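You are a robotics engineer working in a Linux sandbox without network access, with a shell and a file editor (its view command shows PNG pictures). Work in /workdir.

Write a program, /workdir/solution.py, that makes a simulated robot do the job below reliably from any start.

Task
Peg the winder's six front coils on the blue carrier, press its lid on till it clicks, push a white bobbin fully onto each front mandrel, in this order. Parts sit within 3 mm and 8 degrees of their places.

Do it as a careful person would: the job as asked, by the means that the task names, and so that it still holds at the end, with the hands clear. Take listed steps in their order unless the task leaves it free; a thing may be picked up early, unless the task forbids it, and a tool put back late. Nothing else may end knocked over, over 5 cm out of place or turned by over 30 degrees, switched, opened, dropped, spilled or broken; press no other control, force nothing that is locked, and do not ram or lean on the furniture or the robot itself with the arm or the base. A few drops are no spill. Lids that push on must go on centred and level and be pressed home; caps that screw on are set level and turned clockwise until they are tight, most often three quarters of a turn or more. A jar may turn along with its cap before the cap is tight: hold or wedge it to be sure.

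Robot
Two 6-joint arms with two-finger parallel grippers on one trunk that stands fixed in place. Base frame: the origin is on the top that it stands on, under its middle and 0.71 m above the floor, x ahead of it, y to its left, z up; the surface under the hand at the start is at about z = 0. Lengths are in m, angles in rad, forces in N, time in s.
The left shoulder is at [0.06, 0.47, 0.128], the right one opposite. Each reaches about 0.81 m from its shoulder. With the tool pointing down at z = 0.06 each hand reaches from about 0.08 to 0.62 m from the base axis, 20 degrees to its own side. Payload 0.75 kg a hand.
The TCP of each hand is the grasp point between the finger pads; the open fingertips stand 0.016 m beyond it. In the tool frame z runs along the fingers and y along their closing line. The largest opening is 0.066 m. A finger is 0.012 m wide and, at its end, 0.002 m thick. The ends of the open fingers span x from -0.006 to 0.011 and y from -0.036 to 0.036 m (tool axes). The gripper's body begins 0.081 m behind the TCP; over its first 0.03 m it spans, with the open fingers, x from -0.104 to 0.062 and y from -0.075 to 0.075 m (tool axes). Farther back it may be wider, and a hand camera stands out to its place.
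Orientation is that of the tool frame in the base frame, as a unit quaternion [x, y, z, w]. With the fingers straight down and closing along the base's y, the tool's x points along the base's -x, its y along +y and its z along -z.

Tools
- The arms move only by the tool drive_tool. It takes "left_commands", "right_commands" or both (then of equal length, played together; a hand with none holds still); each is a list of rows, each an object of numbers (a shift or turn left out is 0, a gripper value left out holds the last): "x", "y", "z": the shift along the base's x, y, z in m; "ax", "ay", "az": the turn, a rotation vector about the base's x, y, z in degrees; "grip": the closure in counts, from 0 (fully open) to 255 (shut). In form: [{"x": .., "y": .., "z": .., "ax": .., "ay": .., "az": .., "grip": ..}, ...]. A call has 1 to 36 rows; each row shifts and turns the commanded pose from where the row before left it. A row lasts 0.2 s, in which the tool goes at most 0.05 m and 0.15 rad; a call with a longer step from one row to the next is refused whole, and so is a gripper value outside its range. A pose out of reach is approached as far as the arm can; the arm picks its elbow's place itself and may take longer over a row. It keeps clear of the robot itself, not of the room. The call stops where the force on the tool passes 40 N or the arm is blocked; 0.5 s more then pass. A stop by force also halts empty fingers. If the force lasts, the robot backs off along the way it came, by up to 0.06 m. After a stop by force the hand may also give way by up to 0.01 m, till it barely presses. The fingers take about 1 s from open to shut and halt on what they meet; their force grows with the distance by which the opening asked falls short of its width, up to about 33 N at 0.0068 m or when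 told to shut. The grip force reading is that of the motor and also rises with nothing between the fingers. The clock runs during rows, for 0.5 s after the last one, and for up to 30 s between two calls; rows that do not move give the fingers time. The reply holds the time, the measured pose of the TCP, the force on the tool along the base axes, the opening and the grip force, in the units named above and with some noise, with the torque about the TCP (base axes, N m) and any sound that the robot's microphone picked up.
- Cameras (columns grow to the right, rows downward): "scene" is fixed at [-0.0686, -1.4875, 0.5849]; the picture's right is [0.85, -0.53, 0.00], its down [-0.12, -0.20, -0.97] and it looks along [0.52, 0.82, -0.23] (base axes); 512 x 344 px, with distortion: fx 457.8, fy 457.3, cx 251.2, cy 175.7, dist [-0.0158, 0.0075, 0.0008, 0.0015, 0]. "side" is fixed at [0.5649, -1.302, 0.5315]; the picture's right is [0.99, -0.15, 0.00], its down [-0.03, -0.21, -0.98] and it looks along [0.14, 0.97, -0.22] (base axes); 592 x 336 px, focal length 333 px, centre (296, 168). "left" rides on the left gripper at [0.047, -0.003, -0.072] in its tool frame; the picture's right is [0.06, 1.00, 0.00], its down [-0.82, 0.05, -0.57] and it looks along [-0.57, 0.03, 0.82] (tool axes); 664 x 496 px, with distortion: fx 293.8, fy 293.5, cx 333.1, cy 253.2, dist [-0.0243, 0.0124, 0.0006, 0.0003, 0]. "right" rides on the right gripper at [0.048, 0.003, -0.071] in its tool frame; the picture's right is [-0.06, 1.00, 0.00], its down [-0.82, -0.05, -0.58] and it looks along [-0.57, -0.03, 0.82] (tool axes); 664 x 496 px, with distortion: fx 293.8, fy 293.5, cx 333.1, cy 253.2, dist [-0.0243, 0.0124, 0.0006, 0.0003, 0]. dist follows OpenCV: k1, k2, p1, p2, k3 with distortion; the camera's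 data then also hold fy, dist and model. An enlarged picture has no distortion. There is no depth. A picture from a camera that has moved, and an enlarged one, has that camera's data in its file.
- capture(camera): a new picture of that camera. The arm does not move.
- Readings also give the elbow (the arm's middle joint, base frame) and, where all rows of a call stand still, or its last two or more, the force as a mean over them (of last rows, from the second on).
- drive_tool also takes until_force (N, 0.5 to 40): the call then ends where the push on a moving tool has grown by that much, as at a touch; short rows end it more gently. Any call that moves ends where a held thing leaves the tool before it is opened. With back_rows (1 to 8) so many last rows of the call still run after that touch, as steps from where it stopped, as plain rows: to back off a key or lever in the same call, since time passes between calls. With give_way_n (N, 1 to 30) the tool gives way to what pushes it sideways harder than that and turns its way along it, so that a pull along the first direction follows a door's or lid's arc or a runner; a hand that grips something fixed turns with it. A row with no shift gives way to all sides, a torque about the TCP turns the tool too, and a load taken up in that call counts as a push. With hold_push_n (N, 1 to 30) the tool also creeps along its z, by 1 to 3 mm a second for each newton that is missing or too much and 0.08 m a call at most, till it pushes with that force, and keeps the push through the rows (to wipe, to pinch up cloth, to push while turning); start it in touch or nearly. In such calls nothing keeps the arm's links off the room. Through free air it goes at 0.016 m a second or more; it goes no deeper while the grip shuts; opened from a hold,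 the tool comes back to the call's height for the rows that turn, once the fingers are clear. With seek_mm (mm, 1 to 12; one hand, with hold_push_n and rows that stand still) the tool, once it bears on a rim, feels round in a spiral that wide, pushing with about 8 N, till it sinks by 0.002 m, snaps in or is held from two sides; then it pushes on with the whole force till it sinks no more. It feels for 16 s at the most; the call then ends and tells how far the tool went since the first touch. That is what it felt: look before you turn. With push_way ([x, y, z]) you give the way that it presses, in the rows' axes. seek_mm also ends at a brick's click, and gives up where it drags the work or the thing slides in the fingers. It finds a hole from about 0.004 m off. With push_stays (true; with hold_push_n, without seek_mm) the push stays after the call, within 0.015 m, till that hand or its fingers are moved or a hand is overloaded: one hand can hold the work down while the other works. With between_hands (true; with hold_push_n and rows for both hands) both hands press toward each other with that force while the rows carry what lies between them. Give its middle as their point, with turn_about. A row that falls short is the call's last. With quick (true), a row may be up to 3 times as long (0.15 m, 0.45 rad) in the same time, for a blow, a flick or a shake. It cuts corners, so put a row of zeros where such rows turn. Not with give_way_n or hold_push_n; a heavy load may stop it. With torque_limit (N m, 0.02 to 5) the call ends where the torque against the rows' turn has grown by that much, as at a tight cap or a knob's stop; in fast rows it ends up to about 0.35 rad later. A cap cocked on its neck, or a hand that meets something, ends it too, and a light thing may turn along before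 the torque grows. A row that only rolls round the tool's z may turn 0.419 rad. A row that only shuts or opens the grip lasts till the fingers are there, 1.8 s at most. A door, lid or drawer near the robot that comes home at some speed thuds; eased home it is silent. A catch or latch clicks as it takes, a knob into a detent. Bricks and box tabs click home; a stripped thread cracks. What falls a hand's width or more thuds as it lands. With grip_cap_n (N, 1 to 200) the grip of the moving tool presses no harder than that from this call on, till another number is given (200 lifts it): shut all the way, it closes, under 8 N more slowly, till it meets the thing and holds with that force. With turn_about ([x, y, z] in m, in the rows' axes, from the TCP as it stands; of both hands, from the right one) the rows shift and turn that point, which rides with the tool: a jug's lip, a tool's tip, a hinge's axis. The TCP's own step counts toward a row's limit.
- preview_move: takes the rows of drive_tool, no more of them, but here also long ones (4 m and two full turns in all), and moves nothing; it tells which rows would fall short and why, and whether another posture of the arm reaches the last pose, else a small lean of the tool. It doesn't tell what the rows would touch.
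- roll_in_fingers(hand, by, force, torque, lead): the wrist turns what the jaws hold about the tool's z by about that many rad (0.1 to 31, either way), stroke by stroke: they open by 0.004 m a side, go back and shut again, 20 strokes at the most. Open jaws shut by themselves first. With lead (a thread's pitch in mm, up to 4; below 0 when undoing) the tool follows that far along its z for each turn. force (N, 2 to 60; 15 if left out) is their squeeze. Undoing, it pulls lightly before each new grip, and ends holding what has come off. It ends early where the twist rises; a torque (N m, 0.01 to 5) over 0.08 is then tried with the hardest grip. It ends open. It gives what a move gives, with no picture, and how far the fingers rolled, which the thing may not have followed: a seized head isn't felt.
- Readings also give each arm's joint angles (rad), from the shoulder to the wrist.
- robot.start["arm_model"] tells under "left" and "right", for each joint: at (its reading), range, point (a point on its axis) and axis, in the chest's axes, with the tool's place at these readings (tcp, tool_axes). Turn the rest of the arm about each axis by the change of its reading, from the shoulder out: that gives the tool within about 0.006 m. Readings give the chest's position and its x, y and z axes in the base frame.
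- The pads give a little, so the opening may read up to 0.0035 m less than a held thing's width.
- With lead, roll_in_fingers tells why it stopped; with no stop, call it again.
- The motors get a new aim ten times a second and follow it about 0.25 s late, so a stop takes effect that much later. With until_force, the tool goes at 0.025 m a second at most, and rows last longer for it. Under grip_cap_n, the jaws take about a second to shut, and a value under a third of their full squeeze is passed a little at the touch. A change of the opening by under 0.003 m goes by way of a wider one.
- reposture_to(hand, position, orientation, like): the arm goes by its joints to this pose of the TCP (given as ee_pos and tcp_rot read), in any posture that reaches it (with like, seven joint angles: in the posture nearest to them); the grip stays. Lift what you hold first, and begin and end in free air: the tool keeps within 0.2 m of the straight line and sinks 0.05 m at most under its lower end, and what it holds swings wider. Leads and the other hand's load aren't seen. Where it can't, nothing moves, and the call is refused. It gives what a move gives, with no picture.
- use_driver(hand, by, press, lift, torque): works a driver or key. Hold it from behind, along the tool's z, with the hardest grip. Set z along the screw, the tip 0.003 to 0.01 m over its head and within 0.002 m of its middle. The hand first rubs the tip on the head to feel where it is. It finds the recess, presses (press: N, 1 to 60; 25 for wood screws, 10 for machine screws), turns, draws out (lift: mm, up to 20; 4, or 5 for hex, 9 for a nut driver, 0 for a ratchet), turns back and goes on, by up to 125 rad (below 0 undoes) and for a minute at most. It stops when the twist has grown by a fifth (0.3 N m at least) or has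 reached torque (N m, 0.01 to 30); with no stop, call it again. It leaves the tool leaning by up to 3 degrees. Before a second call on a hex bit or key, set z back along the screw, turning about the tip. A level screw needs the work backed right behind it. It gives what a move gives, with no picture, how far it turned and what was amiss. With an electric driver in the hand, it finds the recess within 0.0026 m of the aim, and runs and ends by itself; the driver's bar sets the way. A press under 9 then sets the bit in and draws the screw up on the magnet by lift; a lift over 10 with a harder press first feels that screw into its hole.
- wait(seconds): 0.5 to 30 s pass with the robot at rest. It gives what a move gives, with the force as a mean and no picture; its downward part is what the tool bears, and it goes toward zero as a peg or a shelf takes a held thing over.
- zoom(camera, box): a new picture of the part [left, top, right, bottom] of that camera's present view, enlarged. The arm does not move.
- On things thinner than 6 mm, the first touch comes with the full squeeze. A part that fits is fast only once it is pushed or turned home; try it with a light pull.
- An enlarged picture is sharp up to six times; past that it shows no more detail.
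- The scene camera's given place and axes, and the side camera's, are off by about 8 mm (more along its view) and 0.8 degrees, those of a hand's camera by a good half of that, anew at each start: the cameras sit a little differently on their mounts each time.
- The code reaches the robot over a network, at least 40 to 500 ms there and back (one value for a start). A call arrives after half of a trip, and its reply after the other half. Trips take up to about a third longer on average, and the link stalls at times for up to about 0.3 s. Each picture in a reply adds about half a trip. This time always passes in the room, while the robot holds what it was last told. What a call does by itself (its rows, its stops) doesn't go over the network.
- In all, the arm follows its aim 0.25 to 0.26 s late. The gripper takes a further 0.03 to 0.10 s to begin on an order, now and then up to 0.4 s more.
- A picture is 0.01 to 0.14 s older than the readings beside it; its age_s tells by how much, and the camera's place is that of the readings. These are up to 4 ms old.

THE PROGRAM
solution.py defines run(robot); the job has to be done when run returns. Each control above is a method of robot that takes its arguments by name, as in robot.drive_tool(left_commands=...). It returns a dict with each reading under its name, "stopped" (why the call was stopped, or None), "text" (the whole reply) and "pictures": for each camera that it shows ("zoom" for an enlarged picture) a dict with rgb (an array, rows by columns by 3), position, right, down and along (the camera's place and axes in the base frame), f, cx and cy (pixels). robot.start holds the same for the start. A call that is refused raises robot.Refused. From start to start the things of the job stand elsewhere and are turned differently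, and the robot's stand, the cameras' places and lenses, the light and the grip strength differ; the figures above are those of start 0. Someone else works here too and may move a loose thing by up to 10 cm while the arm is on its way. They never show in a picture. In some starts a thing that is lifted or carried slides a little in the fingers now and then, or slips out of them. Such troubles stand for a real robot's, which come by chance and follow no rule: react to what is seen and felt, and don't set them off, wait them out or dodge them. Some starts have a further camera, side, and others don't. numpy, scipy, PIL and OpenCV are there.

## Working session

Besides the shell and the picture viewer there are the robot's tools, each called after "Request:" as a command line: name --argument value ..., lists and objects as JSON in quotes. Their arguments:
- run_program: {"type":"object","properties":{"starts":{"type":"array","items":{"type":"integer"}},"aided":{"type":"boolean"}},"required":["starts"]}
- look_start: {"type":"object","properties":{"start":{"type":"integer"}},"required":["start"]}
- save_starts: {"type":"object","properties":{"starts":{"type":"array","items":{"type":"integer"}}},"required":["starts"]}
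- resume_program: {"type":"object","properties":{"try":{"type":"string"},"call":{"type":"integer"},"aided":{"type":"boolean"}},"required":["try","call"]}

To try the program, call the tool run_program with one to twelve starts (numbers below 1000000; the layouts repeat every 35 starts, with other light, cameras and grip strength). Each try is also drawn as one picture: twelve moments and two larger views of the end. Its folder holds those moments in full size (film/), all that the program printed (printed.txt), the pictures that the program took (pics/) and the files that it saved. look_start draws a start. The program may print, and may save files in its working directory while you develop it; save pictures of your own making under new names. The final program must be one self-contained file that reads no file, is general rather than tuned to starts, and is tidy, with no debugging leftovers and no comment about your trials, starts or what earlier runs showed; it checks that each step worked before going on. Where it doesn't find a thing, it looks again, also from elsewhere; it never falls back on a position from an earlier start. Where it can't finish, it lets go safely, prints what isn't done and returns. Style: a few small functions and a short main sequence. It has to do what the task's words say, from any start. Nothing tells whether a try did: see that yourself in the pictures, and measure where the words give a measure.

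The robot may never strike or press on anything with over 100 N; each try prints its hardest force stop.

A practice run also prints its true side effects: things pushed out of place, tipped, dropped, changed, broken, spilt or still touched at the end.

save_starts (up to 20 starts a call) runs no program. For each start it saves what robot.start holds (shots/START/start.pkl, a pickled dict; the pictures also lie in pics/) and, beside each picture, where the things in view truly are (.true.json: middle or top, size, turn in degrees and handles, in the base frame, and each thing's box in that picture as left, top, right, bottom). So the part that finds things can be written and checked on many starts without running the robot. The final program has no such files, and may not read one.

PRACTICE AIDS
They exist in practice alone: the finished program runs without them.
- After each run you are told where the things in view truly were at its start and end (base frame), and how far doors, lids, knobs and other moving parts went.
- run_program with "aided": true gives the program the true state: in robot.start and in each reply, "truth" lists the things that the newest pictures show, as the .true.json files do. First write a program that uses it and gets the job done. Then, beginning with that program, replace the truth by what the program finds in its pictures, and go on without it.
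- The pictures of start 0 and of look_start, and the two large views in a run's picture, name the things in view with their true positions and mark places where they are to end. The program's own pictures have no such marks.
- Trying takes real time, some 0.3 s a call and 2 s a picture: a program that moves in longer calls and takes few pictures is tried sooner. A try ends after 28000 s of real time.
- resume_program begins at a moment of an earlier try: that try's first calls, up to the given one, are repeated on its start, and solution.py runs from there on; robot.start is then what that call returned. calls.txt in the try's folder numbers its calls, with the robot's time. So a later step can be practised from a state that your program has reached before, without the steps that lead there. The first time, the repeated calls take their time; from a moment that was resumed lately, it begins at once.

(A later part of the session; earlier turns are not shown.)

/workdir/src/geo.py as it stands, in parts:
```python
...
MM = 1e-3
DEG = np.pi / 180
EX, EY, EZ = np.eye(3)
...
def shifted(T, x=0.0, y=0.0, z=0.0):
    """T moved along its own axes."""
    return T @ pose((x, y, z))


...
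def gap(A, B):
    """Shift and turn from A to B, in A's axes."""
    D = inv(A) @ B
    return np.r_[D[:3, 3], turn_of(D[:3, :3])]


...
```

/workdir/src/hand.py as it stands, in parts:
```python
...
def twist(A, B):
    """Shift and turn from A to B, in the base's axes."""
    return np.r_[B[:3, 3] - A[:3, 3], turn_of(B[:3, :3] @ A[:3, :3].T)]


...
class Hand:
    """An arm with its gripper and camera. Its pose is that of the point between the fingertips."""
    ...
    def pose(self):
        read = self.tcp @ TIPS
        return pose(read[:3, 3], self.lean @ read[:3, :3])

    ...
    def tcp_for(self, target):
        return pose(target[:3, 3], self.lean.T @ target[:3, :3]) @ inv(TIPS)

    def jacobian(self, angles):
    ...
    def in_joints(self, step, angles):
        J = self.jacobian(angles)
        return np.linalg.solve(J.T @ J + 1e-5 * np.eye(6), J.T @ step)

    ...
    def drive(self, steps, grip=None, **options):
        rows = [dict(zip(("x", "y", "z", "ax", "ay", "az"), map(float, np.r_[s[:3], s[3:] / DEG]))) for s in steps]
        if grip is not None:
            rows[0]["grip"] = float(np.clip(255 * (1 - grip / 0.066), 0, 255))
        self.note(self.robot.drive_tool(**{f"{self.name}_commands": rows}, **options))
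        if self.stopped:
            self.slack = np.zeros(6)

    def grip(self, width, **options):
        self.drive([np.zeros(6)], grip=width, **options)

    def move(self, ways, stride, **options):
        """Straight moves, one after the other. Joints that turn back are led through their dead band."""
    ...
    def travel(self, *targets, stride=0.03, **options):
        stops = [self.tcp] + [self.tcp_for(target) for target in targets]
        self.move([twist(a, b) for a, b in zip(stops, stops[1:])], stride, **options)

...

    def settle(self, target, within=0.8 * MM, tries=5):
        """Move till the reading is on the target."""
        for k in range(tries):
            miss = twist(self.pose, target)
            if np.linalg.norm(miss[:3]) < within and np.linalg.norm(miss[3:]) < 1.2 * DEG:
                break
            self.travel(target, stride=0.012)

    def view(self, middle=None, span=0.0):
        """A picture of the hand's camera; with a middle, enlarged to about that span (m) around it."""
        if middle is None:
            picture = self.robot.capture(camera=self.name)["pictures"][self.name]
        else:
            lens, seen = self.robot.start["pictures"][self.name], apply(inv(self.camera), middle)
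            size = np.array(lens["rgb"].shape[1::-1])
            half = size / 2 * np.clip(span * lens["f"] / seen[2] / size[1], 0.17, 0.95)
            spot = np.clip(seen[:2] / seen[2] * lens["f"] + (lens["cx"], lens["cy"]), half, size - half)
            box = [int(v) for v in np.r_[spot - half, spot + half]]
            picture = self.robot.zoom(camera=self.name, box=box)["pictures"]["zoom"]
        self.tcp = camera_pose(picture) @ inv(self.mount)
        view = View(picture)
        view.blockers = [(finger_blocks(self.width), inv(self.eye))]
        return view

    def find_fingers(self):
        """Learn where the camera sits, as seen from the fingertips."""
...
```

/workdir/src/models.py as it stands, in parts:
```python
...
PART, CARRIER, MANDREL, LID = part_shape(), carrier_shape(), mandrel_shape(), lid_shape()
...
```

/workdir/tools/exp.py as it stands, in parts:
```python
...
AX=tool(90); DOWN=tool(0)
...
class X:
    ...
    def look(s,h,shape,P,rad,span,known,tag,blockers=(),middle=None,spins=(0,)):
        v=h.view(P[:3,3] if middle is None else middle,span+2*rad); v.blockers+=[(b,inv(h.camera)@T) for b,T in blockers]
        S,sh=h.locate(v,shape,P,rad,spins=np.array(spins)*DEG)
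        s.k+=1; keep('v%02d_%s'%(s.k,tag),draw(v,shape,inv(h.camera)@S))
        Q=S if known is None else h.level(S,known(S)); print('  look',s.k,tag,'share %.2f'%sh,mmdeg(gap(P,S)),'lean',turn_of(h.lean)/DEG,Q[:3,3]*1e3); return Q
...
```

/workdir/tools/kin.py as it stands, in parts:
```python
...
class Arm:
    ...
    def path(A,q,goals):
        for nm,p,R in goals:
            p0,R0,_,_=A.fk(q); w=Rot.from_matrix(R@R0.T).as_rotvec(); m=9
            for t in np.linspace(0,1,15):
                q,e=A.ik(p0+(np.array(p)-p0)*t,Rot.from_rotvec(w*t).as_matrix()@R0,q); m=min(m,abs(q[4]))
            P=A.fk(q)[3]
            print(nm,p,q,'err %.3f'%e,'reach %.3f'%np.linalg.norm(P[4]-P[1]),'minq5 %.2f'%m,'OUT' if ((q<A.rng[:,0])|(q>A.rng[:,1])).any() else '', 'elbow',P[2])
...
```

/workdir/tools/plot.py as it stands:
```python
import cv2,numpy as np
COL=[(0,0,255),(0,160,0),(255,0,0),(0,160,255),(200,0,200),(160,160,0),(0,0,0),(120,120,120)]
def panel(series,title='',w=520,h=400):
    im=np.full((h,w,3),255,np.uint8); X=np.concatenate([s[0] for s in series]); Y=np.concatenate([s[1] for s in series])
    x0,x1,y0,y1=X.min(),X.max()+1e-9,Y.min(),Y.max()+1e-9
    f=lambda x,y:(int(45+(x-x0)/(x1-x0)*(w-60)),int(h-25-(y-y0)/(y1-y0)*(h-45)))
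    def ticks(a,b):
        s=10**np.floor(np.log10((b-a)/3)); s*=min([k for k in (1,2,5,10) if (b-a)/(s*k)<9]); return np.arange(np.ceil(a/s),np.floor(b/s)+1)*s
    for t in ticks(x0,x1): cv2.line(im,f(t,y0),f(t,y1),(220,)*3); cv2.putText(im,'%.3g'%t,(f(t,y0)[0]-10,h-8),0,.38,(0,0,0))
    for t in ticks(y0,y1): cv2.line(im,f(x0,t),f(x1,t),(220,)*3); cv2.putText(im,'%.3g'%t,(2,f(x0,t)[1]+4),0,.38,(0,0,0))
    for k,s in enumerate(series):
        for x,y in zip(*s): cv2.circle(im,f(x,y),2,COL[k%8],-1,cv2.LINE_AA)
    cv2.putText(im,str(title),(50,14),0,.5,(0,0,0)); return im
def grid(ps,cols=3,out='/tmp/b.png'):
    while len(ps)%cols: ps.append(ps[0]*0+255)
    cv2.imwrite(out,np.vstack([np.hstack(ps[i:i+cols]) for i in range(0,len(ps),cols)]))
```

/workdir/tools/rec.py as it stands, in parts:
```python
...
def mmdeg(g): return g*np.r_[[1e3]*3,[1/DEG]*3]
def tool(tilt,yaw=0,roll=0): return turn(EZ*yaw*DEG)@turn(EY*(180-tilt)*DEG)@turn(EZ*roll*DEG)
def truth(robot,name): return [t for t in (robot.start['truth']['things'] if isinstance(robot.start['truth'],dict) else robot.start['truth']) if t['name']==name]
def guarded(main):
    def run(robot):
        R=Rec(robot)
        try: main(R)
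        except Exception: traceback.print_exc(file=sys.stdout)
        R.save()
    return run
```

Request:
run_program --starts '[70,35,105,420]' --aided true

```text
start 70: the program ran to its end; ended at 101 s after 83 calls; force stops 2, the hardest at 44 N; side effects: none; picture: runs/014_start70/film.png
truly, at the start (base frame, m): blue coil carrier middle [0.235, 0.048, 0.013], turned -88.0 degrees; wound coil middle [0.398, 0.074, 0.227], turned -90.0 degrees; wound coil middle [0.398, -0.026, 0.227], turned -90.0 degrees; wound coil middle [0.398, -0.126, 0.227], turned -90.0 degrees; wound coil middle [0.398, -0.226, 0.227], turned -90.0 degrees; wound coil middle [0.398, -0.326, 0.227], turned -90.0 degrees; wound coil middle [0.398, -0.426, 0.227], turned -90.0 degrees; clear carrier lid middle [0.233, -0.118, 0.024], turned -101.0 degrees; wound coil middle [0.635, 0.074, 0.297], turned -90.0 degrees; wound coil middle [0.635, -0.026, 0.297], turned -90.0 degrees; wound coil middle [0.635, -0.126, 0.297], turned -90.0 degrees; wound coil middle [0.635, -0.226, 0.297], turned -90.0 degrees; wound coil middle [0.635, -0.326, 0.297], turned -90.0 degrees; wound coil middle [0.635, -0.426, 0.297], turned -90.0 degrees; white bobbin middle [0.26, -0.381, 0.019], turned -91.0 degrees; white bobbin middle [0.259, -0.425, 0.019], turned -91.0 degrees
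truly, at the end (base frame, m): blue coil carrier middle [0.235, 0.048, 0.013], turned -88.0 degrees; wound coil middle [0.391, 0.074, 0.241], turned -90.0 degrees; wound coil middle [0.392, -0.026, 0.241], turned -90.0 degrees; wound coil middle [0.395, -0.126, 0.24], turned -90.0 degrees; wound coil middle [0.396, -0.226, 0.241], turned -90.0 degrees; wound coil middle [0.395, -0.326, 0.24], turned -90.0 degrees; wound coil middle [0.38, -0.426, 0.24], turned -91.0 degrees; clear carrier lid middle [0.233, -0.118, 0.024], turned -101.0 degrees; wound coil middle [0.638, 0.074, 0.283], turned -90.0 degrees; wound coil middle [0.638, -0.026, 0.283], turned -90.0 degrees; wound coil middle [0.638, -0.126, 0.283], turned -90.0 degrees; wound coil middle [0.638, -0.226, 0.283], turned -90.0 degrees; wound coil middle [0.638, -0.326, 0.283], turned -90.0 degrees; wound coil middle [0.638, -0.426, 0.283], turned -90.0 degrees; white bobbin middle [0.26, -0.381, 0.019], turned -91.0 degrees; white bobbin middle [0.259, -0.425, 0.019], turned -91.0 degrees
62.5] F [ 0.9  2.7 -1.2] w 36.0 0.1  
  look 9 on share 0.40 [ 0.8 -1.5 11.8  0.7  2.7 -0.1] lean [-0.9 -4.6  0.5] [ 399.1 -229.6  256.8]
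57 leave r t 70.0 [ 313.5 -225.5  266.2] F [1.3 2.1 0.2] w 36.0 0.1  
58 go r t 72.2 [ 313.1 -430.3  232.6] F [2.  1.9 0.8] w 45.2 0.0  
  look 10 far share 1.00 [-21.8  -3.8   1.3   0.4   0.6  -0.6] lean [-0.3 -5.2  0.9] [ 389.6 -429.5  249.5]
60 go r t 73.7 [ 358.7 -428.   251.7] F [-2.   0.7 -2.2] w 34.9 0.0  
  look 11 near share 0.80 [4.3 0.8 0.8 0.4 0.8 0.1] lean [-0.4 -6.1  1.3] [ 390.5 -428.6  245.4]
62 settle r t 75.1 [ 372.8 -428.6  251.7] F [-1.8 -1.7 -2.2] w 34.9 0.1  
63 settle r t 75.9 [ 371.2 -428.7  251.6] F [2.4 1.3 1.8] w 34.9 0.1  
64 settle r t 76.7 [ 370.5 -426.8  249.8] F [1.8 2.  0.2] w 34.9 0.0  
65 settle r t 77.5 [ 370.6 -427.2  248.5] F [1.5 1.7 1.1] w 34.9 0.1  
66 settle r t 78.2 [ 370.6 -429.4  248.8] F [-0.7 -1.1 -1.4] w 34.9 0.0  
67 in r t 79.6 [ 386.3 -427.6  248. ] F [-1.8  1.1 -0.1] w 34.9 0.1  
  miss [ 1.7  0.6  0.5  0.   0.3 -0.1]
68 in r t 80.6 [ 387.3 -427.6  248.4] F [-6.3 -0.5  0.1] w 23.1 31.1  
69 pull r t 85.5 [ 346.2 -428.2  252.6] F [ 3.8 -0.3  1.1] w 23.1 31.4  
  pulled [ -4.2  -0.6 -41.1   0.3  -0.5  -0.2]
70 pull r t 86.3 [ 347.2 -427.4  266.3] F [-0.4 -1.6 -2.1] w 23.1 32.0  
  look 12 held share 0.84 [ 2.4  0.7  0.9 -0.9 -0.9 -0. ] lean [-0.4 -6.1  1.3] [ 351.3 -427.7  260.9]
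  look 13 mandrel share 0.55 [-2.2  0.3 -4.9  0.2 -1.8  0.3] lean [-0.4 -6.1  1.3] [ 385.6 -428.3  247.6]
73 hover r t 88.1 [ 367.2 -429.3  250.3] F [-16.4  -2.3  -1.4] w 23.1 32.6  
74 hover r t 88.9 [ 367.4 -429.1  250.3] F [-27.1  -5.7  -3.5] w 23.1 32.1  
75 hover r t 89.6 [ 367.5 -428.8  250.5] F [-28.4  -3.6  -2.5] w 23.1 32.3  
76 hover r t 90.5 [ 367.8 -428.5  250.2] F [-34.4  -5.5  -3.3] w 23.1 32.2  
  part off seat [  0.6  -0.3 -18.6   0.    0.   -0.4]
77 push r t 91.7 [ 373.1 -427.8  244.9] F [-29.8  -4.   -4.5] w 22.3 32.1  
  part off seat [  6.    0.4 -13.4  -0.4   0.7  -0.9]
78 push r t 95.3 [ 375.3 -428.   247.3] F [-6.4 -1.8 -1.7] w 22.2 32.2  
  part off seat [  3.6   0.2 -11.2  -0.5   0.3  -0.8]
79 leave r t 96.3 [ 376.3 -428.4  248.2] F [-2.2  1.4 -1.6] w 36.7 0.1  
80 leave r t 97.0 [ 359.  -429.1  253.7] F [2.3 0.1 0.6] w 36.7 0.1  
  look 14 on share 0.35 [-3.9 -1.6 -5.2  2.3 -2.4  0.5] lean [-0.4 -6.1  1.3] [ 385.2 -430.2  249.3]
82 leave r t 98.6 [ 314.4 -426.7  249.4] F [0.4 1.9 0.5] w 36.7 0.0  
83 leave r t 100.8 [ 265.8 -301.3  335.2] F [-1.2 -2.4 -2.3] w 36.7 0.0

start 35: the program ran to its end; ended at 96 s after 76 calls; force stops 0; side effects: turret was changed; picture: runs/014_start35/film.png
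truly, at the start (base frame, m): blue coil carrier middle [0.235, 0.048, 0.013], turned -88.0 degrees; wound coil middle [0.398, 0.074, 0.227], turned -90.0 degrees; wound coil middle [0.398, -0.026, 0.227], turned -90.0 degrees; wound coil middle [0.398, -0.126, 0.227], turned -90.0 degrees; wound coil middle [0.398, -0.226, 0.227], turned -90.0 degrees; wound coil middle [0.398, -0.326, 0.227], turned -90.0 degrees; wound coil middle [0.398, -0.426, 0.227], turned -90.0 degrees; clear carrier lid middle [0.233, -0.118, 0.024], turned -101.0 degrees; wound coil middle [0.635, 0.074, 0.297], turned -90.0 degrees; wound coil middle [0.635, -0.026, 0.297], turned -90.0 degrees; wound coil middle [0.635, -0.126, 0.297], turned -90.0 degrees; wound coil middle [0.635, -0.226, 0.297], turned -90.0 degrees; wound coil middle [0.635, -0.326, 0.297], turned -90.0 degrees; wound coil middle [0.635, -0.426, 0.297], turned -90.0 degrees; white bobbin middle [0.26, -0.381, 0.019], turned -91.0 degrees; white bobbin middle [0.259, -0.425, 0.019], turned -91.0 degrees
truly, at the end (base frame, m): blue coil carrier middle [0.235, 0.048, 0.013], turned -88.0 degrees; wound coil middle [0.389, 0.074, 0.269], turned -90.0 degrees; wound coil middle [0.39, -0.026, 0.268], turned -90.0 degrees; wound coil middle [0.393, -0.126, 0.267], turned -90.0 degrees; wound coil middle [0.391, -0.226, 0.268], turned -90.0 degrees; wound coil middle [0.393, -0.326, 0.267], turned -90.0 degrees; wound coil middle [0.455, -0.537, 0.01], turned 178.0 degrees; clear carrier lid middle [0.233, -0.118, 0.024], turned -101.0 degrees; wound coil middle [0.64, 0.074, 0.256], turned -90.0 degrees; wound coil middle [0.64, -0.026, 0.256], turned -90.0 degrees; wound coil middle [0.64, -0.126, 0.256], turned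 -90.0 degrees; wound coil middle [0.64, -0.226, 0.256], turned -90.0 degrees; wound coil middle [0.64, -0.326, 0.256], turned -90.0 degrees; wound coil middle [0.64, -0.426, 0.256], turned -90.0 degrees; white bobbin middle [0.26, -0.381, 0.019], turned -91.0 degrees; white bobbin middle [0.259, -0.425, 0.019], turned -91.0 degrees
.7] F [ 1.3  3.2 -0.2] w 35.9 0.1  
50 go r t 66.0 [ 313.2 -427.   235.4] F [1.1 0.6 1.7] w 44.9 0.0  
  look 10 far share 0.61 [-32.   -3.2  -5.9   0.9  -1.8   3.4] lean [-3.4 -1.4  1.1] [ 383.5 -426.8  257.4]
52 go r t 67.5 [ 355.  -426.5  256.4] F [-2.6  0.7 -1.3] w 35.0 0.0  
  look 11 near share 0.59 [-1.2 -1.4  4.  -1.1  2.  -3.1] lean [-0.3 -3.3 -0. ] [ 387.3 -428.7  259.1]
54 settle r t 68.8 [ 366.9 -428.7  263. ] F [-2.5 -0.3 -1.7] w 35.0 0.1  
55 settle r t 69.6 [ 368.3 -428.3  262.4] F [-2.6 -1.8 -1.1] w 35.0 0.1  
56 settle r t 70.4 [ 368.2 -427.9  265. ] F [0.7 2.  1.3] w 35.0 0.2  
57 settle r t 71.2 [ 367.1 -430.4  262.3] F [2.  1.  1.8] w 35.0 0.0  
58 settle r t 72.0 [ 366.  -428.   258.8] F [ 0.  -1.  -1.4] w 35.0 0.0  
59 in r t 73.6 [ 383.4 -429.2  266. ] F [-2.2  0.4 -1. ] w 35.0 0.0  
  miss [-3.6 -0.4  1.  -0.1 -0.4  0.2]
60 in r t 74.5 [ 383.7 -427.7  266.3] F [-2.   0.8  0. ] w 24.6 33.5  
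61 pull r t 79.5 [ 343.1 -429.4  267.7] F [ 2.6 -1.1  1.9] w 24.7 32.9  
  pulled [ -1.4  -1.7 -40.6   0.2   0.    0.2]
62 pull r t 80.2 [ 342.6 -428.4  284.9] F [ 0.  -0.4 -2.2] w 24.7 32.9  
  look 12 held share 0.79 [-0.3  0.9  8.9 -2.3 -3.9  0.3] lean [-0.3 -3.3 -0. ] [ 355.  -428.6  278. ]
  look 13 mandrel share 0.72 [-1.1 -0.9 -3.4  1.   2.1  0. ] lean [-0.3 -3.3 -0. ] [ 383.9 -429.7  260.1]
65 hover r t 81.8 [ 358.  -427.5  268.5] F [-10.3  -2.   -0.2] w 24.7 32.8  
66 hover r t 82.5 [ 357.6 -428.7  266.4] F [ 1.8 -1.4 -0.7] w 24.7 32.9  
67 hover r t 83.3 [ 356.1 -425.9  268.6] F [1.  1.4 1. ] w 24.7 33.0  
68 hover r t 84.2 [ 357.  -429.9  266.9] F [ 0.3 -0.4  1.4] w 24.7 33.3  
69 hover r t 84.9 [ 356.7 -428.1  264.6] F [1.3 0.2 1.2] w 24.7 32.8  
  part off seat [  2.3  -0.1 -18.7   0.3   0.5   0.3]
70 push r t 86.1 [ 361.8 -424.2  261.4] F [-19.5  -0.7  -3.3] w 24.5 33.6  
  part off seat [  5.6   4.1 -13.6  -0.9   0.8   0.5]
71 push r t 89.8 [ 386.3 -424.2  261.2] F [-7.1 -0.7 -0.3] w 23.2 32.5 stopped in row 16 (right hand): the force on the tool changed by as much as was asked; the 
  part off seat [ 5.8  4.1 10.9 -0.7  0.8  0.8]
72 leave r t 91.7 [ 386.  -423.7  260.3] F [ 0.3  0.2 -0.9] w 36.3 0.2  ['heard: thud, thud']
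73 leave r t 92.7 [ 357.  -429.   264.4] F [1.7 1.2 1.5] w 36.3 0.0  
  look 14 on share 0.32 [-7.8  8.3  1.9 -1.4 -2.2 -1.6] lean [-0.3 -3.3 -0. ] [ 389.2 -420.4  266.9]
75 leave r t 94.0 [ 311.3 -427.1  264. ] F [0.9 0.6 2.1] w 36.3 0.1  
76 leave r t 96.2 [ 262.6 -302.5  334.4] F [-1.2 -1.5 -2.4] w 36.3 0.0

start 105: the program ran to its end; ended at 114 s after 84 calls; force stops 1, the hardest at 54 N; side effects: turret was changed; picture: runs/014_start105/film.png
truly, at the start (base frame, m): blue coil carrier middle [0.235, 0.048, 0.013], turned -88.0 degrees; wound coil middle [0.398, 0.074, 0.227], turned -90.0 degrees; wound coil middle [0.398, -0.026, 0.227], turned -90.0 degrees; wound coil middle [0.398, -0.126, 0.227], turned -90.0 degrees; wound coil middle [0.398, -0.226, 0.227], turned -90.0 degrees; wound coil middle [0.398, -0.326, 0.227], turned -90.0 degrees; wound coil middle [0.398, -0.426, 0.227], turned -90.0 degrees; clear carrier lid middle [0.233, -0.118, 0.024], turned -101.0 degrees; wound coil middle [0.635, 0.074, 0.297], turned -90.0 degrees; wound coil middle [0.635, -0.026, 0.297], turned -90.0 degrees; wound coil middle [0.635, -0.126, 0.297], turned -90.0 degrees; wound coil middle [0.635, -0.226, 0.297], turned -90.0 degrees; wound coil middle [0.635, -0.326, 0.297], turned -90.0 degrees; wound coil middle [0.635, -0.426, 0.297], turned -90.0 degrees; white bobbin middle [0.26, -0.381, 0.019], turned -91.0 degrees; white bobbin middle [0.259, -0.425, 0.019], turned -91.0 degrees
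truly, at the end (base frame, m): blue coil carrier middle [0.235, 0.048, 0.013], turned -88.0 degrees; wound coil middle [0.39, 0.074, 0.246], turned -90.0 degrees; wound coil middle [0.39, -0.026, 0.246], turned -90.0 degrees; wound coil middle [0.394, -0.126, 0.245], turned -90.0 degrees; wound coil middle [0.395, -0.226, 0.245], turned -90.0 degrees; wound coil middle [0.394, -0.326, 0.245], turned -90.0 degrees; wound coil middle [0.395, -0.426, 0.245], turned -90.0 degrees; clear carrier lid middle [0.233, -0.118, 0.024], turned -101.0 degrees; wound coil middle [0.639, 0.074, 0.279], turned -90.0 degrees; wound coil middle [0.639, -0.026, 0.279], turned -90.0 degrees; wound coil middle [0.639, -0.126, 0.279], turned -90.0 degrees; wound coil middle [0.639, -0.226, 0.279], turned -90.0 degrees; wound coil middle [0.639, -0.326, 0.279], turned -90.0 degrees; wound coil middle [0.639, -0.426, 0.279], turned -90.0 degrees; white bobbin middle [0.26, -0.381, 0.019], turned -91.0 degrees; white bobbin middle [0.259, -0.425, 0.019], turned -91.0 degrees
F [ 1.5  3.  -1.4] w 36.2 0.1  
58 go r t 81.3 [ 314.3 -427.9  232.8] F [1.9 1.5 1.6] w 44.9 0.2  
  look 10 far share 0.71 [-27.7  -2.5   9.3   0.3   1.9  -0.3] lean [-0.7 -1.3  1.3] [ 397.  -428.2  256.9]
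60 go r t 83.4 [ 370.1 -427.7  257.7] F [-2.3  0.  -1.6] w 35.2 0.1  
  look 11 near share 0.49 [ 4.4 -0.3 -3.5 -0.7  1.5 -0.4] lean [-0.3 -2.9  0.6] [ 393.4 -428.6  252.8]
62 settle r t 84.9 [ 374.  -428.4  257.1] F [-3.5  2.2 -2.4] w 35.2 0.0  
63 settle r t 85.9 [ 374.3 -427.1  258.5] F [0.3 0.8 1.6] w 35.2 0.2  
64 settle r t 87.0 [ 373.  -429.9  253.8] F [2.7 0.  0.8] w 35.2 0.0  
65 settle r t 87.9 [ 373.1 -428.6  255.3] F [-1.6 -0.6 -1. ] w 35.2 0.0  
66 settle r t 88.9 [ 374.4 -427.1  256.2] F [-2.4 -0.9 -0.2] w 35.2 0.1  
67 in r t 90.5 [ 387.8 -427.6  255.7] F [-2.9  0.  -0.8] w 35.2 0.0  
  miss [ 0.4  1.  -0.8 -0.3  0.1 -0. ]
68 in r t 91.6 [ 388.2 -427.2  255.3] F [-3.2 -0.4  0.2] w 22.3 32.7  
69 pull r t 96.6 [ 348.  -428.8  260.9] F [ 3.2 -0.6  0.8] w 22.3 32.8  
  pulled [ -5.6  -1.6 -40.2  -0.   -0.1   0. ]
70 pull r t 97.5 [ 348.1 -426.9  273.7] F [-0.5 -0.9 -1.4] w 22.3 33.0  
  look 12 held share 0.85 [ 1.6  2.2 -2.9 -0.7  4.2  0.1] lean [-0.3 -2.9  0.6] [ 350.4 -426.2  269.5]
  look 13 mandrel share 0.69 [-2.5 -0.6 -0.6  1.4  2.2  0.2] lean [-0.3 -2.9  0.6] [ 392.9 -429.2  255.3]
73 hover r t 99.8 [ 371.3 -432.6  253.8] F [-18.   -1.3   1.2] w 22.3 32.6  
74 hover r t 100.9 [ 371.7 -432.4  253.4] F [-22.9  -6.3  -3.6] w 22.2 33.4  
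75 hover r t 101.8 [ 372.1 -432.2  254.1] F [-23.9  -8.7  -4.6] w 22.3 33.2  
76 hover r t 102.8 [ 372.5 -430.   256.1] F [-21.9  -9.3  -6.1] w 22.3 33.4  
77 hover r t 103.7 [ 373.8 -427.8  259.1] F [-10.3  -5.   -5.2] w 22.3 33.3  
  part off seat [ -2.4   1.5 -17.   -0.3  -0.2  -0.1]
78 push r t 105.1 [ 380.  -427.7  258.8] F [-24.5  -5.5  -2.1] w 22.2 33.1  
  part off seat [ -2.1   1.6 -10.8  -0.4  -0.4   0.2]
79 push r t 107.6 [ 390.9 -426.7  257.1] F [-2.8  0.4 -0.4] w 21.7 33.2 stopped in row 9 (right hand): the force on the tool passed its limit at 54 N (the reading 
  part off seat [-0.4  2.7  0.1 -0.8 -0.   0.1]
80 leave r t 108.7 [ 390.7 -425.4  257.5] F [0.4 1.5 0.3] w 36.0 0.1  
81 leave r t 109.7 [ 363.  -428.   257.8] F [2.3 0.8 0.5] w 36.0 0.1  
  look 14 on share 0.76 [-0.5  0.1 -2.4 -0.9  5.  -0.6] lean [-0.3 -2.9  0.6] [ 391.  -428.5  253.3]
83 leave r t 111.3 [ 318.1 -428.1  257.4] F [1.6 1.1 1. ] w 36.0 0.1  
84 leave r t 113.7 [ 263.2 -302.5  333.8] F [-1.2 -1.6 -2.6] w 36.0 0.0

start 420: the program ran to its end; ended at 106 s after 89 calls; force stops 1, the hardest at 53 N; side effects: turret was changed; picture: runs/014_start420/film.png
truly, at the start (base frame, m): blue coil carrier middle [0.235, 0.048, 0.013], turned -88.0 degrees; wound coil middle [0.398, 0.074, 0.227], turned -90.0 degrees; wound coil middle [0.398, -0.026, 0.227], turned -90.0 degrees; wound coil middle [0.398, -0.126, 0.227], turned -90.0 degrees; wound coil middle [0.398, -0.226, 0.227], turned -90.0 degrees; wound coil middle [0.398, -0.326, 0.227], turned -90.0 degrees; wound coil middle [0.398, -0.426, 0.227], turned -90.0 degrees; clear carrier lid middle [0.233, -0.118, 0.024], turned -101.0 degrees; wound coil middle [0.635, 0.074, 0.297], turned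 -90.0 degrees; wound coil middle [0.635, -0.026, 0.297], turned -90.0 degrees; wound coil middle [0.635, -0.126, 0.297], turned -90.0 degrees; wound coil middle [0.635, -0.226, 0.297], turned -90.0 degrees; wound coil middle [0.635, -0.326, 0.297], turned -90.0 degrees; wound coil middle [0.635, -0.426, 0.297], turned -90.0 degrees; white bobbin middle [0.26, -0.381, 0.019], turned -91.0 degrees; white bobbin middle [0.259, -0.425, 0.019], turned -91.0 degrees
truly, at the end (base frame, m): blue coil carrier middle [0.235, 0.048, 0.013], turned -88.0 degrees; wound coil middle [0.394, 0.074, 0.282], turned -90.0 degrees; wound coil middle [0.393, -0.026, 0.282], turned -90.0 degrees; wound coil middle [0.394, -0.126, 0.281], turned -90.0 degrees; wound coil middle [0.394, -0.226, 0.281], turned -90.0 degrees; wound coil middle [0.394, -0.326, 0.281], turned -90.0 degrees; wound coil middle [0.395, -0.426, 0.282], turned -90.0 degrees; clear carrier lid middle [0.233, -0.118, 0.024], turned -101.0 degrees; wound coil middle [0.638, 0.074, 0.242], turned -90.0 degrees; wound coil middle [0.638, -0.026, 0.242], turned -90.0 degrees; wound coil middle [0.638, -0.126, 0.242], turned -90.0 degrees; wound coil middle [0.638, -0.226, 0.242], turned -90.0 degrees; wound coil middle [0.638, -0.326, 0.242], turned -90.0 degrees; wound coil middle [0.638, -0.426, 0.242], turned -90.0 degrees; white bobbin middle [0.26, -0.381, 0.019], turned -91.0 degrees; white bobbin middle [0.259, -0.425, 0.019], turned -91.0 degrees
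  look 13 held share 0.53 [-1.9  2.9 -5.  -0.2  0.1  0.4] lean [ 1.8  0.8 -3.8] [ 328.1 -199.5  259.2]
  look 14 mandrel share 0.49 [ 1.3  2.5  1.3 -1.8 -0.4  0.4] lean [ 1.8  0.8 -3.8] [ 374.6 -201.2  237.2]
64 hover r t 76.5 [ 354.9 -206.1  241.4] F [0.1 0.3 2.2] w 0.2 16.2  
65 hover r t 77.4 [ 355.4 -204.3  237.7] F [0.1 0.5 1.8] w 0.2 15.7  
66 hover r t 78.2 [ 355.4 -205.6  237.9] F [ 1.2  2.4 -1.5] w 0.2 16.3  
67 hover r t 79.0 [ 355.4 -205.5  238.1] F [-0.4  0.8 -1.4] w 0.2 15.7  
68 hover r t 79.8 [ 355.4 -204.4  239.6] F [-0.2  1.  -1.5] w 0.2 16.2  
  part off seat [ -0.7   0.5 -18.5  -0.4  -0.    0. ]
69 push r t 81.0 [ 364.  -204.7  239.7] F [-1.7 -2.2  0.2] w 0.2 15.6  
  part off seat [-0.8  0.2 -9.9 -0.2 -0.3 -0.1]
70 push r t 84.7 [ 442.2 -196.   239.5] F [-4.2 -2.5 -1. ] w 0.2 15.8  
  part off seat [-0.6  8.9 68.3 -0.5  0.2 -0. ]
71 leave r t 86.1 [ 442.5 -195.   239.6] F [-2.6 -1.3 -1. ] w 35.5 0.0  
72 leave r t 87.5 [ 342.1 -206.8  249.7] F [1.  2.9 0. ] w 35.8 0.1  
  look 15 on share 0.38 [ 0.8  0.3 -4.6 -1.  -0.1  1.2] lean [ 1.8  0.8 -3.8] [ 368.7 -203.4  237.7]
74 leave r t 88.9 [ 296.5 -204.9  242.8] F [ 0.8  2.4 -1.1] w 35.8 0.2  
75 go r t 91.2 [ 313.1 -428.5  231.8] F [0.9 1.9 1.1] w 45.2 0.0  
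  look 16 far share 0.51 [-40.   -8.8   5.4   4.5  -1.8   1.9] lean [-0.2  2.6  0.6] [ 395.4 -428.4  265.1]
77 go r t 92.8 [ 367.  -428.8  267.4] F [-1.9  0.  -1.4] w 35.2 0.1  
  look 17 near share 0.31 [-5.4  1.2  0.7 -0.1 -1.5 -0.4] lean [0.3 4.1 0.5] [ 396.2 -427.3  270.2]
79 settle r t 94.0 [ 376.  -427.3  272.4] F [-2.5 -0.5 -0.7] w 35.2 0.0  
80 settle r t 94.8 [ 376.4 -427.6  272.6] F [-0.9 -1.7  0.2] w 35.2 0.1  
81 settle r t 95.6 [ 376.6 -425.8  272.6] F [ 0.8 -0.3  0.1] w 35.2 0.0  
82 settle r t 96.4 [ 376.  -426.7  270.9] F [ 2.9  0.9 -0.8] w 35.2 0.1  
83 settle r t 97.2 [ 375.9 -426.8  271.3] F [1.5 2.3 0.5] w 35.2 0.2  
84 in r t 98.6 [ 389.3 -428.1  270.9] F [-12.7  -1.4  -1.2] w 34.7 0.1  
  miss [ 0.7 -0.9 -1.8  0.   0.2  0.3]
85 in r t 99.6 [ 390.3 -426.3  271.1] F [-5.6 -0.1 -0.2] w 25.3 20.0  
86 pull r t 101.4 [ 380.8 -427.3  271.3] F [-1.5  0.6 -0.2] w 0.1 15.7 stopped in row 7 (right hand): the held thing left the tool; the commanded pose is now the 
  pulled [-0.2 -1.  -9.5 -0.2  0.1 -0.8]
STUCK
87 pull r t 102.8 [ 381.3 -429.1  270.3] F [-1.8 -1.5  0.3] w 40.0 0.0  
88 pull r t 104.0 [ 319.6 -425.1  274.2] F [1.8 0.3 0.9] w 40.0 0.1  
89 pull r t 106.2 [ 262.1 -301.8  334.7] F [-0.7 -1.2 -2.4] w 40.0 0.0
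```

```bash
cd /workdir && head -62 runs/014_start70/printed.txt | cut -c1-170; echo; grep -v settle runs/014_start35/printed.txt | head -50 | cut -c1-170
```

```text
1 go l t 4.2 [312.   71.  226.7] F [-0.8  3.8  0.7] w 44.9 0.0  
fingers 1.0
  look 1 far share 0.94 [-11.6 -23.   -9.9   3.7  -1.5  -2.5] lean [2.5 1.5 3.7] [380.1  53.8 236.5]
4 go l t 5.9 [352.5  56.8 236.4] F [-1.1  3.8  0.9] w 34.8 0.0  
  look 2 near share 0.71 [ 1.4 -0.1 -3.4  0.5  1.3  0.6] lean [1.9 0.3 4.3] [376.7  53.7 235.3]
6 settle l t 6.9 [358.6  55.  237.2] F [-0.2 -0.1 -2.1] w 34.8 0.0  
7 settle l t 7.7 [358.7  55.1 240.1] F [ 0.4  1.  -2.4] w 34.8 0.1  
8 settle l t 8.4 [356.1  55.9 237.8] F [ 0.3 -1.7 -0.5] w 34.8 0.0  
9 settle l t 9.2 [356.5  53.7 235. ] F [-1.4  3.2  0.2] w 34.8 0.0  
10 settle l t 10.0 [355.9  55.2 238.8] F [-0.1 -3.9 -1.1] w 34.8 0.1  
11 in l t 11.4 [371.4  53.6 236.7] F [-1.1  3.5  0.3] w 34.8 0.0  
  miss [ 1.1 -1.5 -0.4  0.5  0.   0.2]
12 in l t 12.4 [372.5  54.9 236.4] F [-3.7  5.6  0.2] w 23.5 31.7  
13 pull l t 17.2 [367.4  53.7 250. ] F [20.  -1.8  1.5] w 23.5 31.9  
  pulled [-13.6  -0.5  -5.   -9.4  -1.4  -0.9]
STUCK
14 pull l t 18.2 [329.   34.2 247.6] F [0.4 1.7 1.2] w 40.6 0.1  
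15 pull l t 19.1 [306.1  54.6 231.6] F [ 0.8 -4.7 -1.5] w 40.6 0.2  
16 go l t 20.3 [311.  -25.5 226.5] F [-0.2  4.4  0.7] w 45.0 0.1  
  look 3 far share 0.91 [-25.2 -17.9 -14.8  -0.4   3.9  -0.5] lean [ 2.3 -3.7  4. ] [371.6 -44.4 255.2]
18 go l t 21.7 [347.7 -44.3 257.1] F [-0.9  4.1  0.2] w 35.2 0.1  
  look 4 near share 0.71 [ 3.4  1.4  2.  -0.7  1.   0.3] lean [ 1.9 -4.7  3.3] [373.7 -43.2 252. ]
20 settle l t 22.8 [351.8 -44.3 252.9] F [-0.8  0.5 -2.7] w 35.2 0.1  
21 settle l t 23.5 [354.8 -40.4 263.1] F [ 1.9 -1.9 -1.1] w 35.2 0.1  
22 settle l t 24.3 [355.3 -39.4 255.6] F [ 0.6 -0.7  1.2] w 35.2 0.1  
23 settle l t 25.1 [353.8 -43.3 253.8] F [0.3 0.8 0.1] w 35.2 0.0  
24 settle l t 25.9 [353.7 -42.  255.1] F [-1.6  3.8 -1. ] w 35.2 0.0  
25 in l t 27.3 [368.2 -43.9 252.2] F [-1.5  4.4  0.1] w 35.2 0.0  
  miss [ 3.6 -1.8 -0.8  0.4  0.2  0.5]
26 in l t 28.4 [369.3 -42.  252.7] F [-4.4 10.   0. ] w 23.2 32.0  
27 pull l t 33.3 [367.7 -42.1 266. ] F [14.6 -1.9  0.5] w 23.3 32.0  
  pulled [-13.3   0.8  -1.5 -10.   -0.6  -2.1]
STUCK
28 pull l t 34.3 [324.8 -60.8 265.3] F [ 0.   0.6 -0.6] w 40.1 0.0  
29 pull l t 35.2 [302.5 -43.9 248.3] F [ 1.2 -5.7 -0.9] w 40.1 0.1  
30 pull l t 38.2 [263.  306.  351.8] F [-0.4 -0.4 -2.4] w 40.1 0.0  
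31 go r t 42.1 [ 311.6 -227.4  226.9] F [-1.   0.2  1.2] w 45.1 0.1  
fingers 1.0
  look 5 far share 0.67 [-29.   -2.4  -3.4   1.    2.4  -0.1] lean [ 0.1 -2.4  1. ] [ 383.8 -227.4  258.4]
34 go r t 43.9 [ 353.8 -227.3  258.4] F [-0.8 -0.1 -2. ] w 34.7 0.1  
  look 6 near share 0.57 [ 1.5 -0.6  3.6 -0.5  2.2  0.9] lean [-0.9 -4.6  0.5] [ 387.3 -228.1  257.6]
36 settle r t 45.2 [ 370.  -227.3  260.9] F [-0.8 -0.5 -2.3] w 34.7 0.1  
37 settle r t 45.9 [ 367.4 -226.9  263.5] F [1.7 4.1 0.4] w 34.7 0.3  
38 settle r t 46.7 [ 367.3 -227.7  263.9] F [0.2 1.1 1.9] w 34.7 0.1  
39 settle r t 47.5 [ 367.  -227.8  262.4] F [-0.1  1.7  1.3] w 34.7 0.0  
40 settle r t 48.5 [ 368.  -228.6  259.6] F [0.6 1.1 0. ] w 34.7 0.0  
41 in r t 49.9 [ 382.4 -228.2  258.6] F [-2.5 -2.1 -0.5] w 34.7 0.0  
  miss [ 2.9 -0.2 -0.2  0.1  0.4 -0.7]
42 in r t 50.8 [ 382.7 -228.   258.6] F [-4.3 -3.1 -0.2] w 24.9 32.0  
43 pull r t 55.4 [ 349.3 -208.1  258.4] F [ 0.6  3.4 -0.4] w 0.1 25.4 stopped in row 20 (right hand): the held thing left the tool; the commanded pose is now th 
  pulled [  0.2  18.6 -33.6  15.5  -0.9   0.7]
44 pull r t 56.5 [ 343.1 -229.7  282.2] F [0.5 3.3 1. ] w 0.1 24.9  
  look 7 held share 0.40 [ 1.8 -1.1 -9.   0.3  0.1  0. ] lean [-0.9 -4.6  0.5] [ 338.6 -230.9  279.4]
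  look 8 mandrel share 0.43 [ 0.9  0.6 -5.9  1.6 -0.3 -0. ] lean [-0.9 -4.6  0.5] [ 381.4 -227.5  256.8]
47 hover r t 58.5 [ 366.8 -226.4  256.1] F [-22.5 -10.6   1.4] w 0.1 24.4  
48 hover r t 59.6 [ 368.5 -227.1  254.7] F [-1.7 -2.1  0.7] w 0.1 25.2 stopped in row 1 (right hand): the force on the tool passed its limit at 44 N (the reading 
49 hover r t 60.4 [ 368.4 -225.8  255.5] F [-11.9  -5.1  -4.8] w 0.1 24.7  
50 hover r t 61.2 [ 369.5 -225.5  256.6] F [-27.  -12.3  -5.7] w 0.1 25.4  
51 hover r t 61.9 [ 369.8 -225.3  257.2] F [-32.8 -12.9  -6. ] w 0.1 24.8  
  part off seat [  3.2   1.6 -21.9  -0.3   0.7   0.3]
52 push r t 63.0 [ 371.9 -226.2  257.5] F [ 0.6 -0.9  0.1] w 0.1 24.8 stopped in row 3 (right hand): the force on the tool passed its limit at 42 N (the reading 
  part off seat [  2.9   0.7 -19.8  -0.2   0.4   0.1]

1 go l t 4.2 [314.6  71.5 226.2] F [0.5 2.5 0.6] w 44.9 0.0  
fingers 1.0
  look 1 far share 0.96 [-11.9 -23.  -10.6   3.9  -1.8  -2.6] lean [2.6 1.8 3.9] [379.6  53.7 236.4]
4 go l t 5.9 [353.9  55.5 236.3] F [-0.9  4.   0.5] w 34.8 0.1  
  look 2 near share 0.79 [ 1.3 -0.3 -3.   0.8  0.9  0.7] lean [1.9 0.9 4.6] [376.7  53.5 235.3]
11 in l t 11.7 [369.2  52.6 236.1] F [-0.5  3.2  1. ] w 34.8 0.0  
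  miss [ 1.5 -2.3 -2.5  0.1  0.2 -0.3]
12 in l t 12.7 [370.6  54.6 235.9] F [-3.7  5.9  0.9] w 24.7 33.0  
13 pull l t 17.5 [361.7  53.9 250.7] F [21.1 -6.7  1.7] w 24.1 32.8  
  pulled [-14.9   0.7  -8.8 -13.1  -1.8  -0.6]
STUCK
14 pull l t 18.5 [325.8  38.4 248.3] F [-0.1  1.3  0.5] w 39.9 0.1  
15 pull l t 19.5 [306.6  54.3 231.1] F [ 0.6 -4.1 -0.9] w 39.9 0.0  
16 go l t 20.7 [314.2 -25.2 224.5] F [-0.1  4.8  0.4] w 45.0 0.1  
  look 3 far share 0.86 [-24.5 -18.2 -16.5  -0.7   5.   -0.4] lean [ 2.1 -4.1  4. ] [369.1 -45.  255. ]
18 go l t 22.2 [343.  -44.3 257.8] F [-1.   5.2 -0.6] w 34.6 0.0  
  look 4 near share 0.78 [ 2.   2.4  4.4 -0.7  0.2  0.1] lean [ 2.  -4.3  3.4] [373.5 -42.7 253. ]
25 in l t 28.1 [366.1 -44.2 253.7] F [-1.9  6.  -0.1] w 34.6 0.1  
  miss [ 3.  -2.5 -2.7  0.1 -0.1  0.4]
26 in l t 29.1 [367.1 -42.5 253.7] F [-2.8  7.   0.3] w 25.0 33.7  
27 pull l t 34.0 [360.5 -41.8 266.4] F [ 19.8 -10.8  -1.2] w 24.3 33.1  
  pulled [-12.7   1.6  -6.6  -7.7  -1.4  -1.9]
STUCK
28 pull l t 35.0 [321.8 -52.7 265.2] F [-0.1  2.6 -0.4] w 40.4 0.0  
29 pull l t 36.2 [301.1 -42.5 250.4] F [ 0.7 -5.7 -0.5] w 40.4 0.1  
30 pull l t 39.2 [266.1 302.6 351.7] F [-0.5 -0.7 -1.8] w 40.4 0.0  
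31 go r t 43.1 [ 311.4 -228.3  227.9] F [-0.8  1.   1.9] w 45.1 0.1  
fingers 1.0
  look 5 far share 0.68 [-27.3  -2.2  -3.9   0.5   0.6   2.6] lean [-2.6 -0.6  0.5] [ 384.2 -226.4  254.9]
34 go r t 44.9 [ 356.5 -224.1  254.9] F [ 0.  -0.1 -2.4] w 35.2 0.0  
  look 6 near share 0.57 [-0.7 -1.   3.3 -0.2  2.5 -2.5] lean [-0.  -3.2  0.1] [ 387.3 -227.7  256.1]
37 in r t 47.5 [ 382.1 -228.6  258.8] F [-1.8 -3.3 -1.1] w 35.2 0.1  
  miss [ 0.7 -1.  -0.4  0.3  0.1 -0.3]
38 in r t 48.7 [ 382.3 -227.8  259. ] F [-3.2 -3.2 -0.3] w 24.9 32.8  
39 pull r t 52.6 [ 353.4 -219.3  260.2] F [ 0.4  2.2 -1.4] w 0.0 26.0 stopped in row 16 (right hand): the held thing left the tool; the commanded pose is now th 
  pulled [ -1.2   7.9 -28.9   6.9  -0.2   0.3]
40 pull r t 53.6 [ 343.7 -230.5  281.3] F [1.9 3.4 0.6] w 0.0 25.7  
  look 7 held share 0.67 [-1.7  3.2  0.  -0.7  0.   1. ] lean [-0.  -3.2  0.1] [ 348.8 -227.2  280.1]
  look 8 mandrel share 0.34 [-2.2 -0.9 -4.2  0.1 -2.9  0.1] lean [-0.  -3.2  0.1] [ 383.1 -228.6  258.3]
43 hover r t 55.2 [ 363.9 -231.   257.4] F [-1.3 -0.4  2.1] w 0.0 25.8  
  part off seat [ -0.1  -0.  -18.3  -0.1  -0.    0.2]
44 push r t 56.4 [ 364.7 -230.4  254.7] F [-18.4 -11.2  -0.6] w 0.0 26.2  
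  part off seat [  2.7   0.6 -17.5  -0.1   0.4   0.1]
45 push r t 60.3 [ 368.  -232.8  251. ] F [-23.7   9.2  -3.3] w 0.0 25.8  
  part off seat [  6.4  -1.2 -14.7  -6.9   1.1  -0.4]
46 leave r t 61.5 [ 371.7 -236.9  252. ] F [-16.4   7.7  -3. ] w 37.1 3.5  
47 leave r t 62.5 [ 367.5 -250.9  262.6] F [-6.2 -0.8 -1.9] w 36.4 0.8  
  look 9 on share 0.56 [-3.  -0.6 -2.1  0.5  2.  -0.8] lean [-0.  -3.2  0.1] [ 385.2 -228.3  259. ]
49 leave r t 64.0 [ 317.6 -239.7  265.7] F [ 1.3  3.2 -0.2] w 35.9 0.1  
50 go r t 66.0 [ 313.2 -427.   235.4] F [1.1 0.6 1.7] w 44.9 0.0  
```

View /workdir/runs/014_start70/film.png

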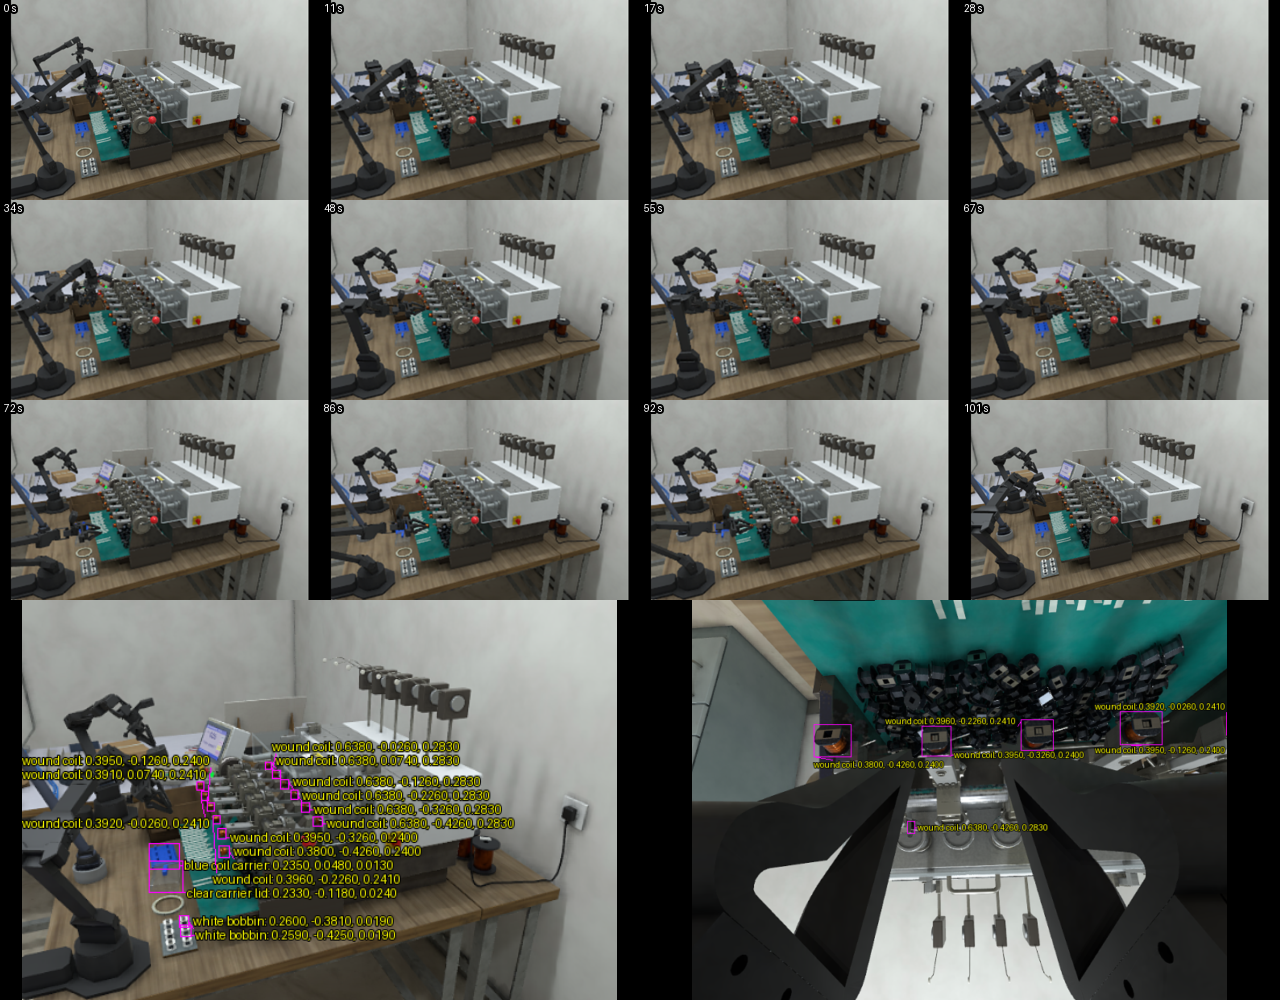

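```bash
cd /workdir
python - <<'E'
s=open('/workdir/src/hand.py').read()
a=s.index('    def settle('); b=s.index('    def view(')
s=s[:a]+'''    def approach(self, target, axis, within=0.7 * MM, tries=6):
        """Run up to the target along the axis till the reading is on it, so that no joint has to turn back later."""
        joints = self.in_joints(np.r_[axis * 0.008, 0, 0, 0], self.angles)
        run = self.jacobian(self.angles) @ (np.sign(joints) * np.maximum(np.abs(joints), 0.008))
        run[:3] += axis * max(0.008 - run[:3] @ axis, 0)
        for k in range(tries):
            self.move([twist(self.tcp, self.tcp_for(target)) * (1 if k < 2 else 0.7) - run, np.zeros(6), run], 0.02)
            miss = twist(self.pose, target)
            beside = np.linalg.norm(np.cross(miss[:3], axis))
            if beside < within and abs(miss[:3] @ axis) < 1.5 * MM and np.linalg.norm(miss[3:]) < 1.2 * DEG:
                break

'''+s[b:]
open('/workdir/src/hand.py','w').write(s)
E
cat > solution.py <<'E'
import sys; sys.path.insert(0,'/workdir/tools')
from exp import *
def main(R):
    x=X(R); h=Hand(R,'right'); l=Hand(R,'left')
    cs=sorted([t['centre'] for t in truth(R,'wound coil') if t['centre'][0]<.5],key=lambda c:c[1]); X0=cs[0][0]
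    S=lambda x=0,y=0,z=0: np.r_[x,y,z,0,0,0]*1e-3
    for hand,idx in ((l,(5,4)),(h,(3,0,1))):
      for ci in idx:
        c=np.array(cs[ci]); P=pose(c-EX*.0095,AX); R.tag='go'
        if ci==idx[0]: hand.travel(pose([.27,hand.pose[1,3]*.6+c[1]*.4,.32],tool(45)),shifted(P,z=-.06),grip=.045); print('fingers',hand.find_fingers())
        else: hand.travel(shifted(P,z=-.06),grip=.045)
        kn=lambda S:AX
        P=x.look(hand,PART,P,.03,.04,kn,'far',spins=(-6,-3,0,3,6))
        hand.travel(shifted(P,z=-.012),grip=.035)
        P=x.look(hand,PART,P,.005,.035,kn,'near'); R.tag='settle'
        hand.approach(shifted(P,z=-.004),EX); R.tag='in'
        hand.travel(shifted(P,z=.011),stride=.004); print('  miss',mmdeg(gap(shifted(P,z=.011),hand.pose)))
        hand.grip(0); R.tag='k'
        for d in (S(x=4),S(y=3),S(y=-3)):
            n=0
            while n<8 and np.linalg.norm(hand.force)<18: hand.drive([d/2]*2+[S()]*2); n+=1
            hand.drive([-d/2]*(2*n)+[S()]*2)
        if ci==1:
            R.tag='turret'
            for d in [-1.5]*6+[1.5]*14+[-1.5]*14:
                hand.drive([S(z=d)]+[S()]*2)
                if hand.stopped: break
        R.tag='leave'; hand.grip(.04); hand.travel(shifted(P,z=-.06))
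      hand.travel(pose([.27,.3 if hand is l else -.3,.32],tool(45)))
run=guarded(main)
E
```

```text
(no output)
```

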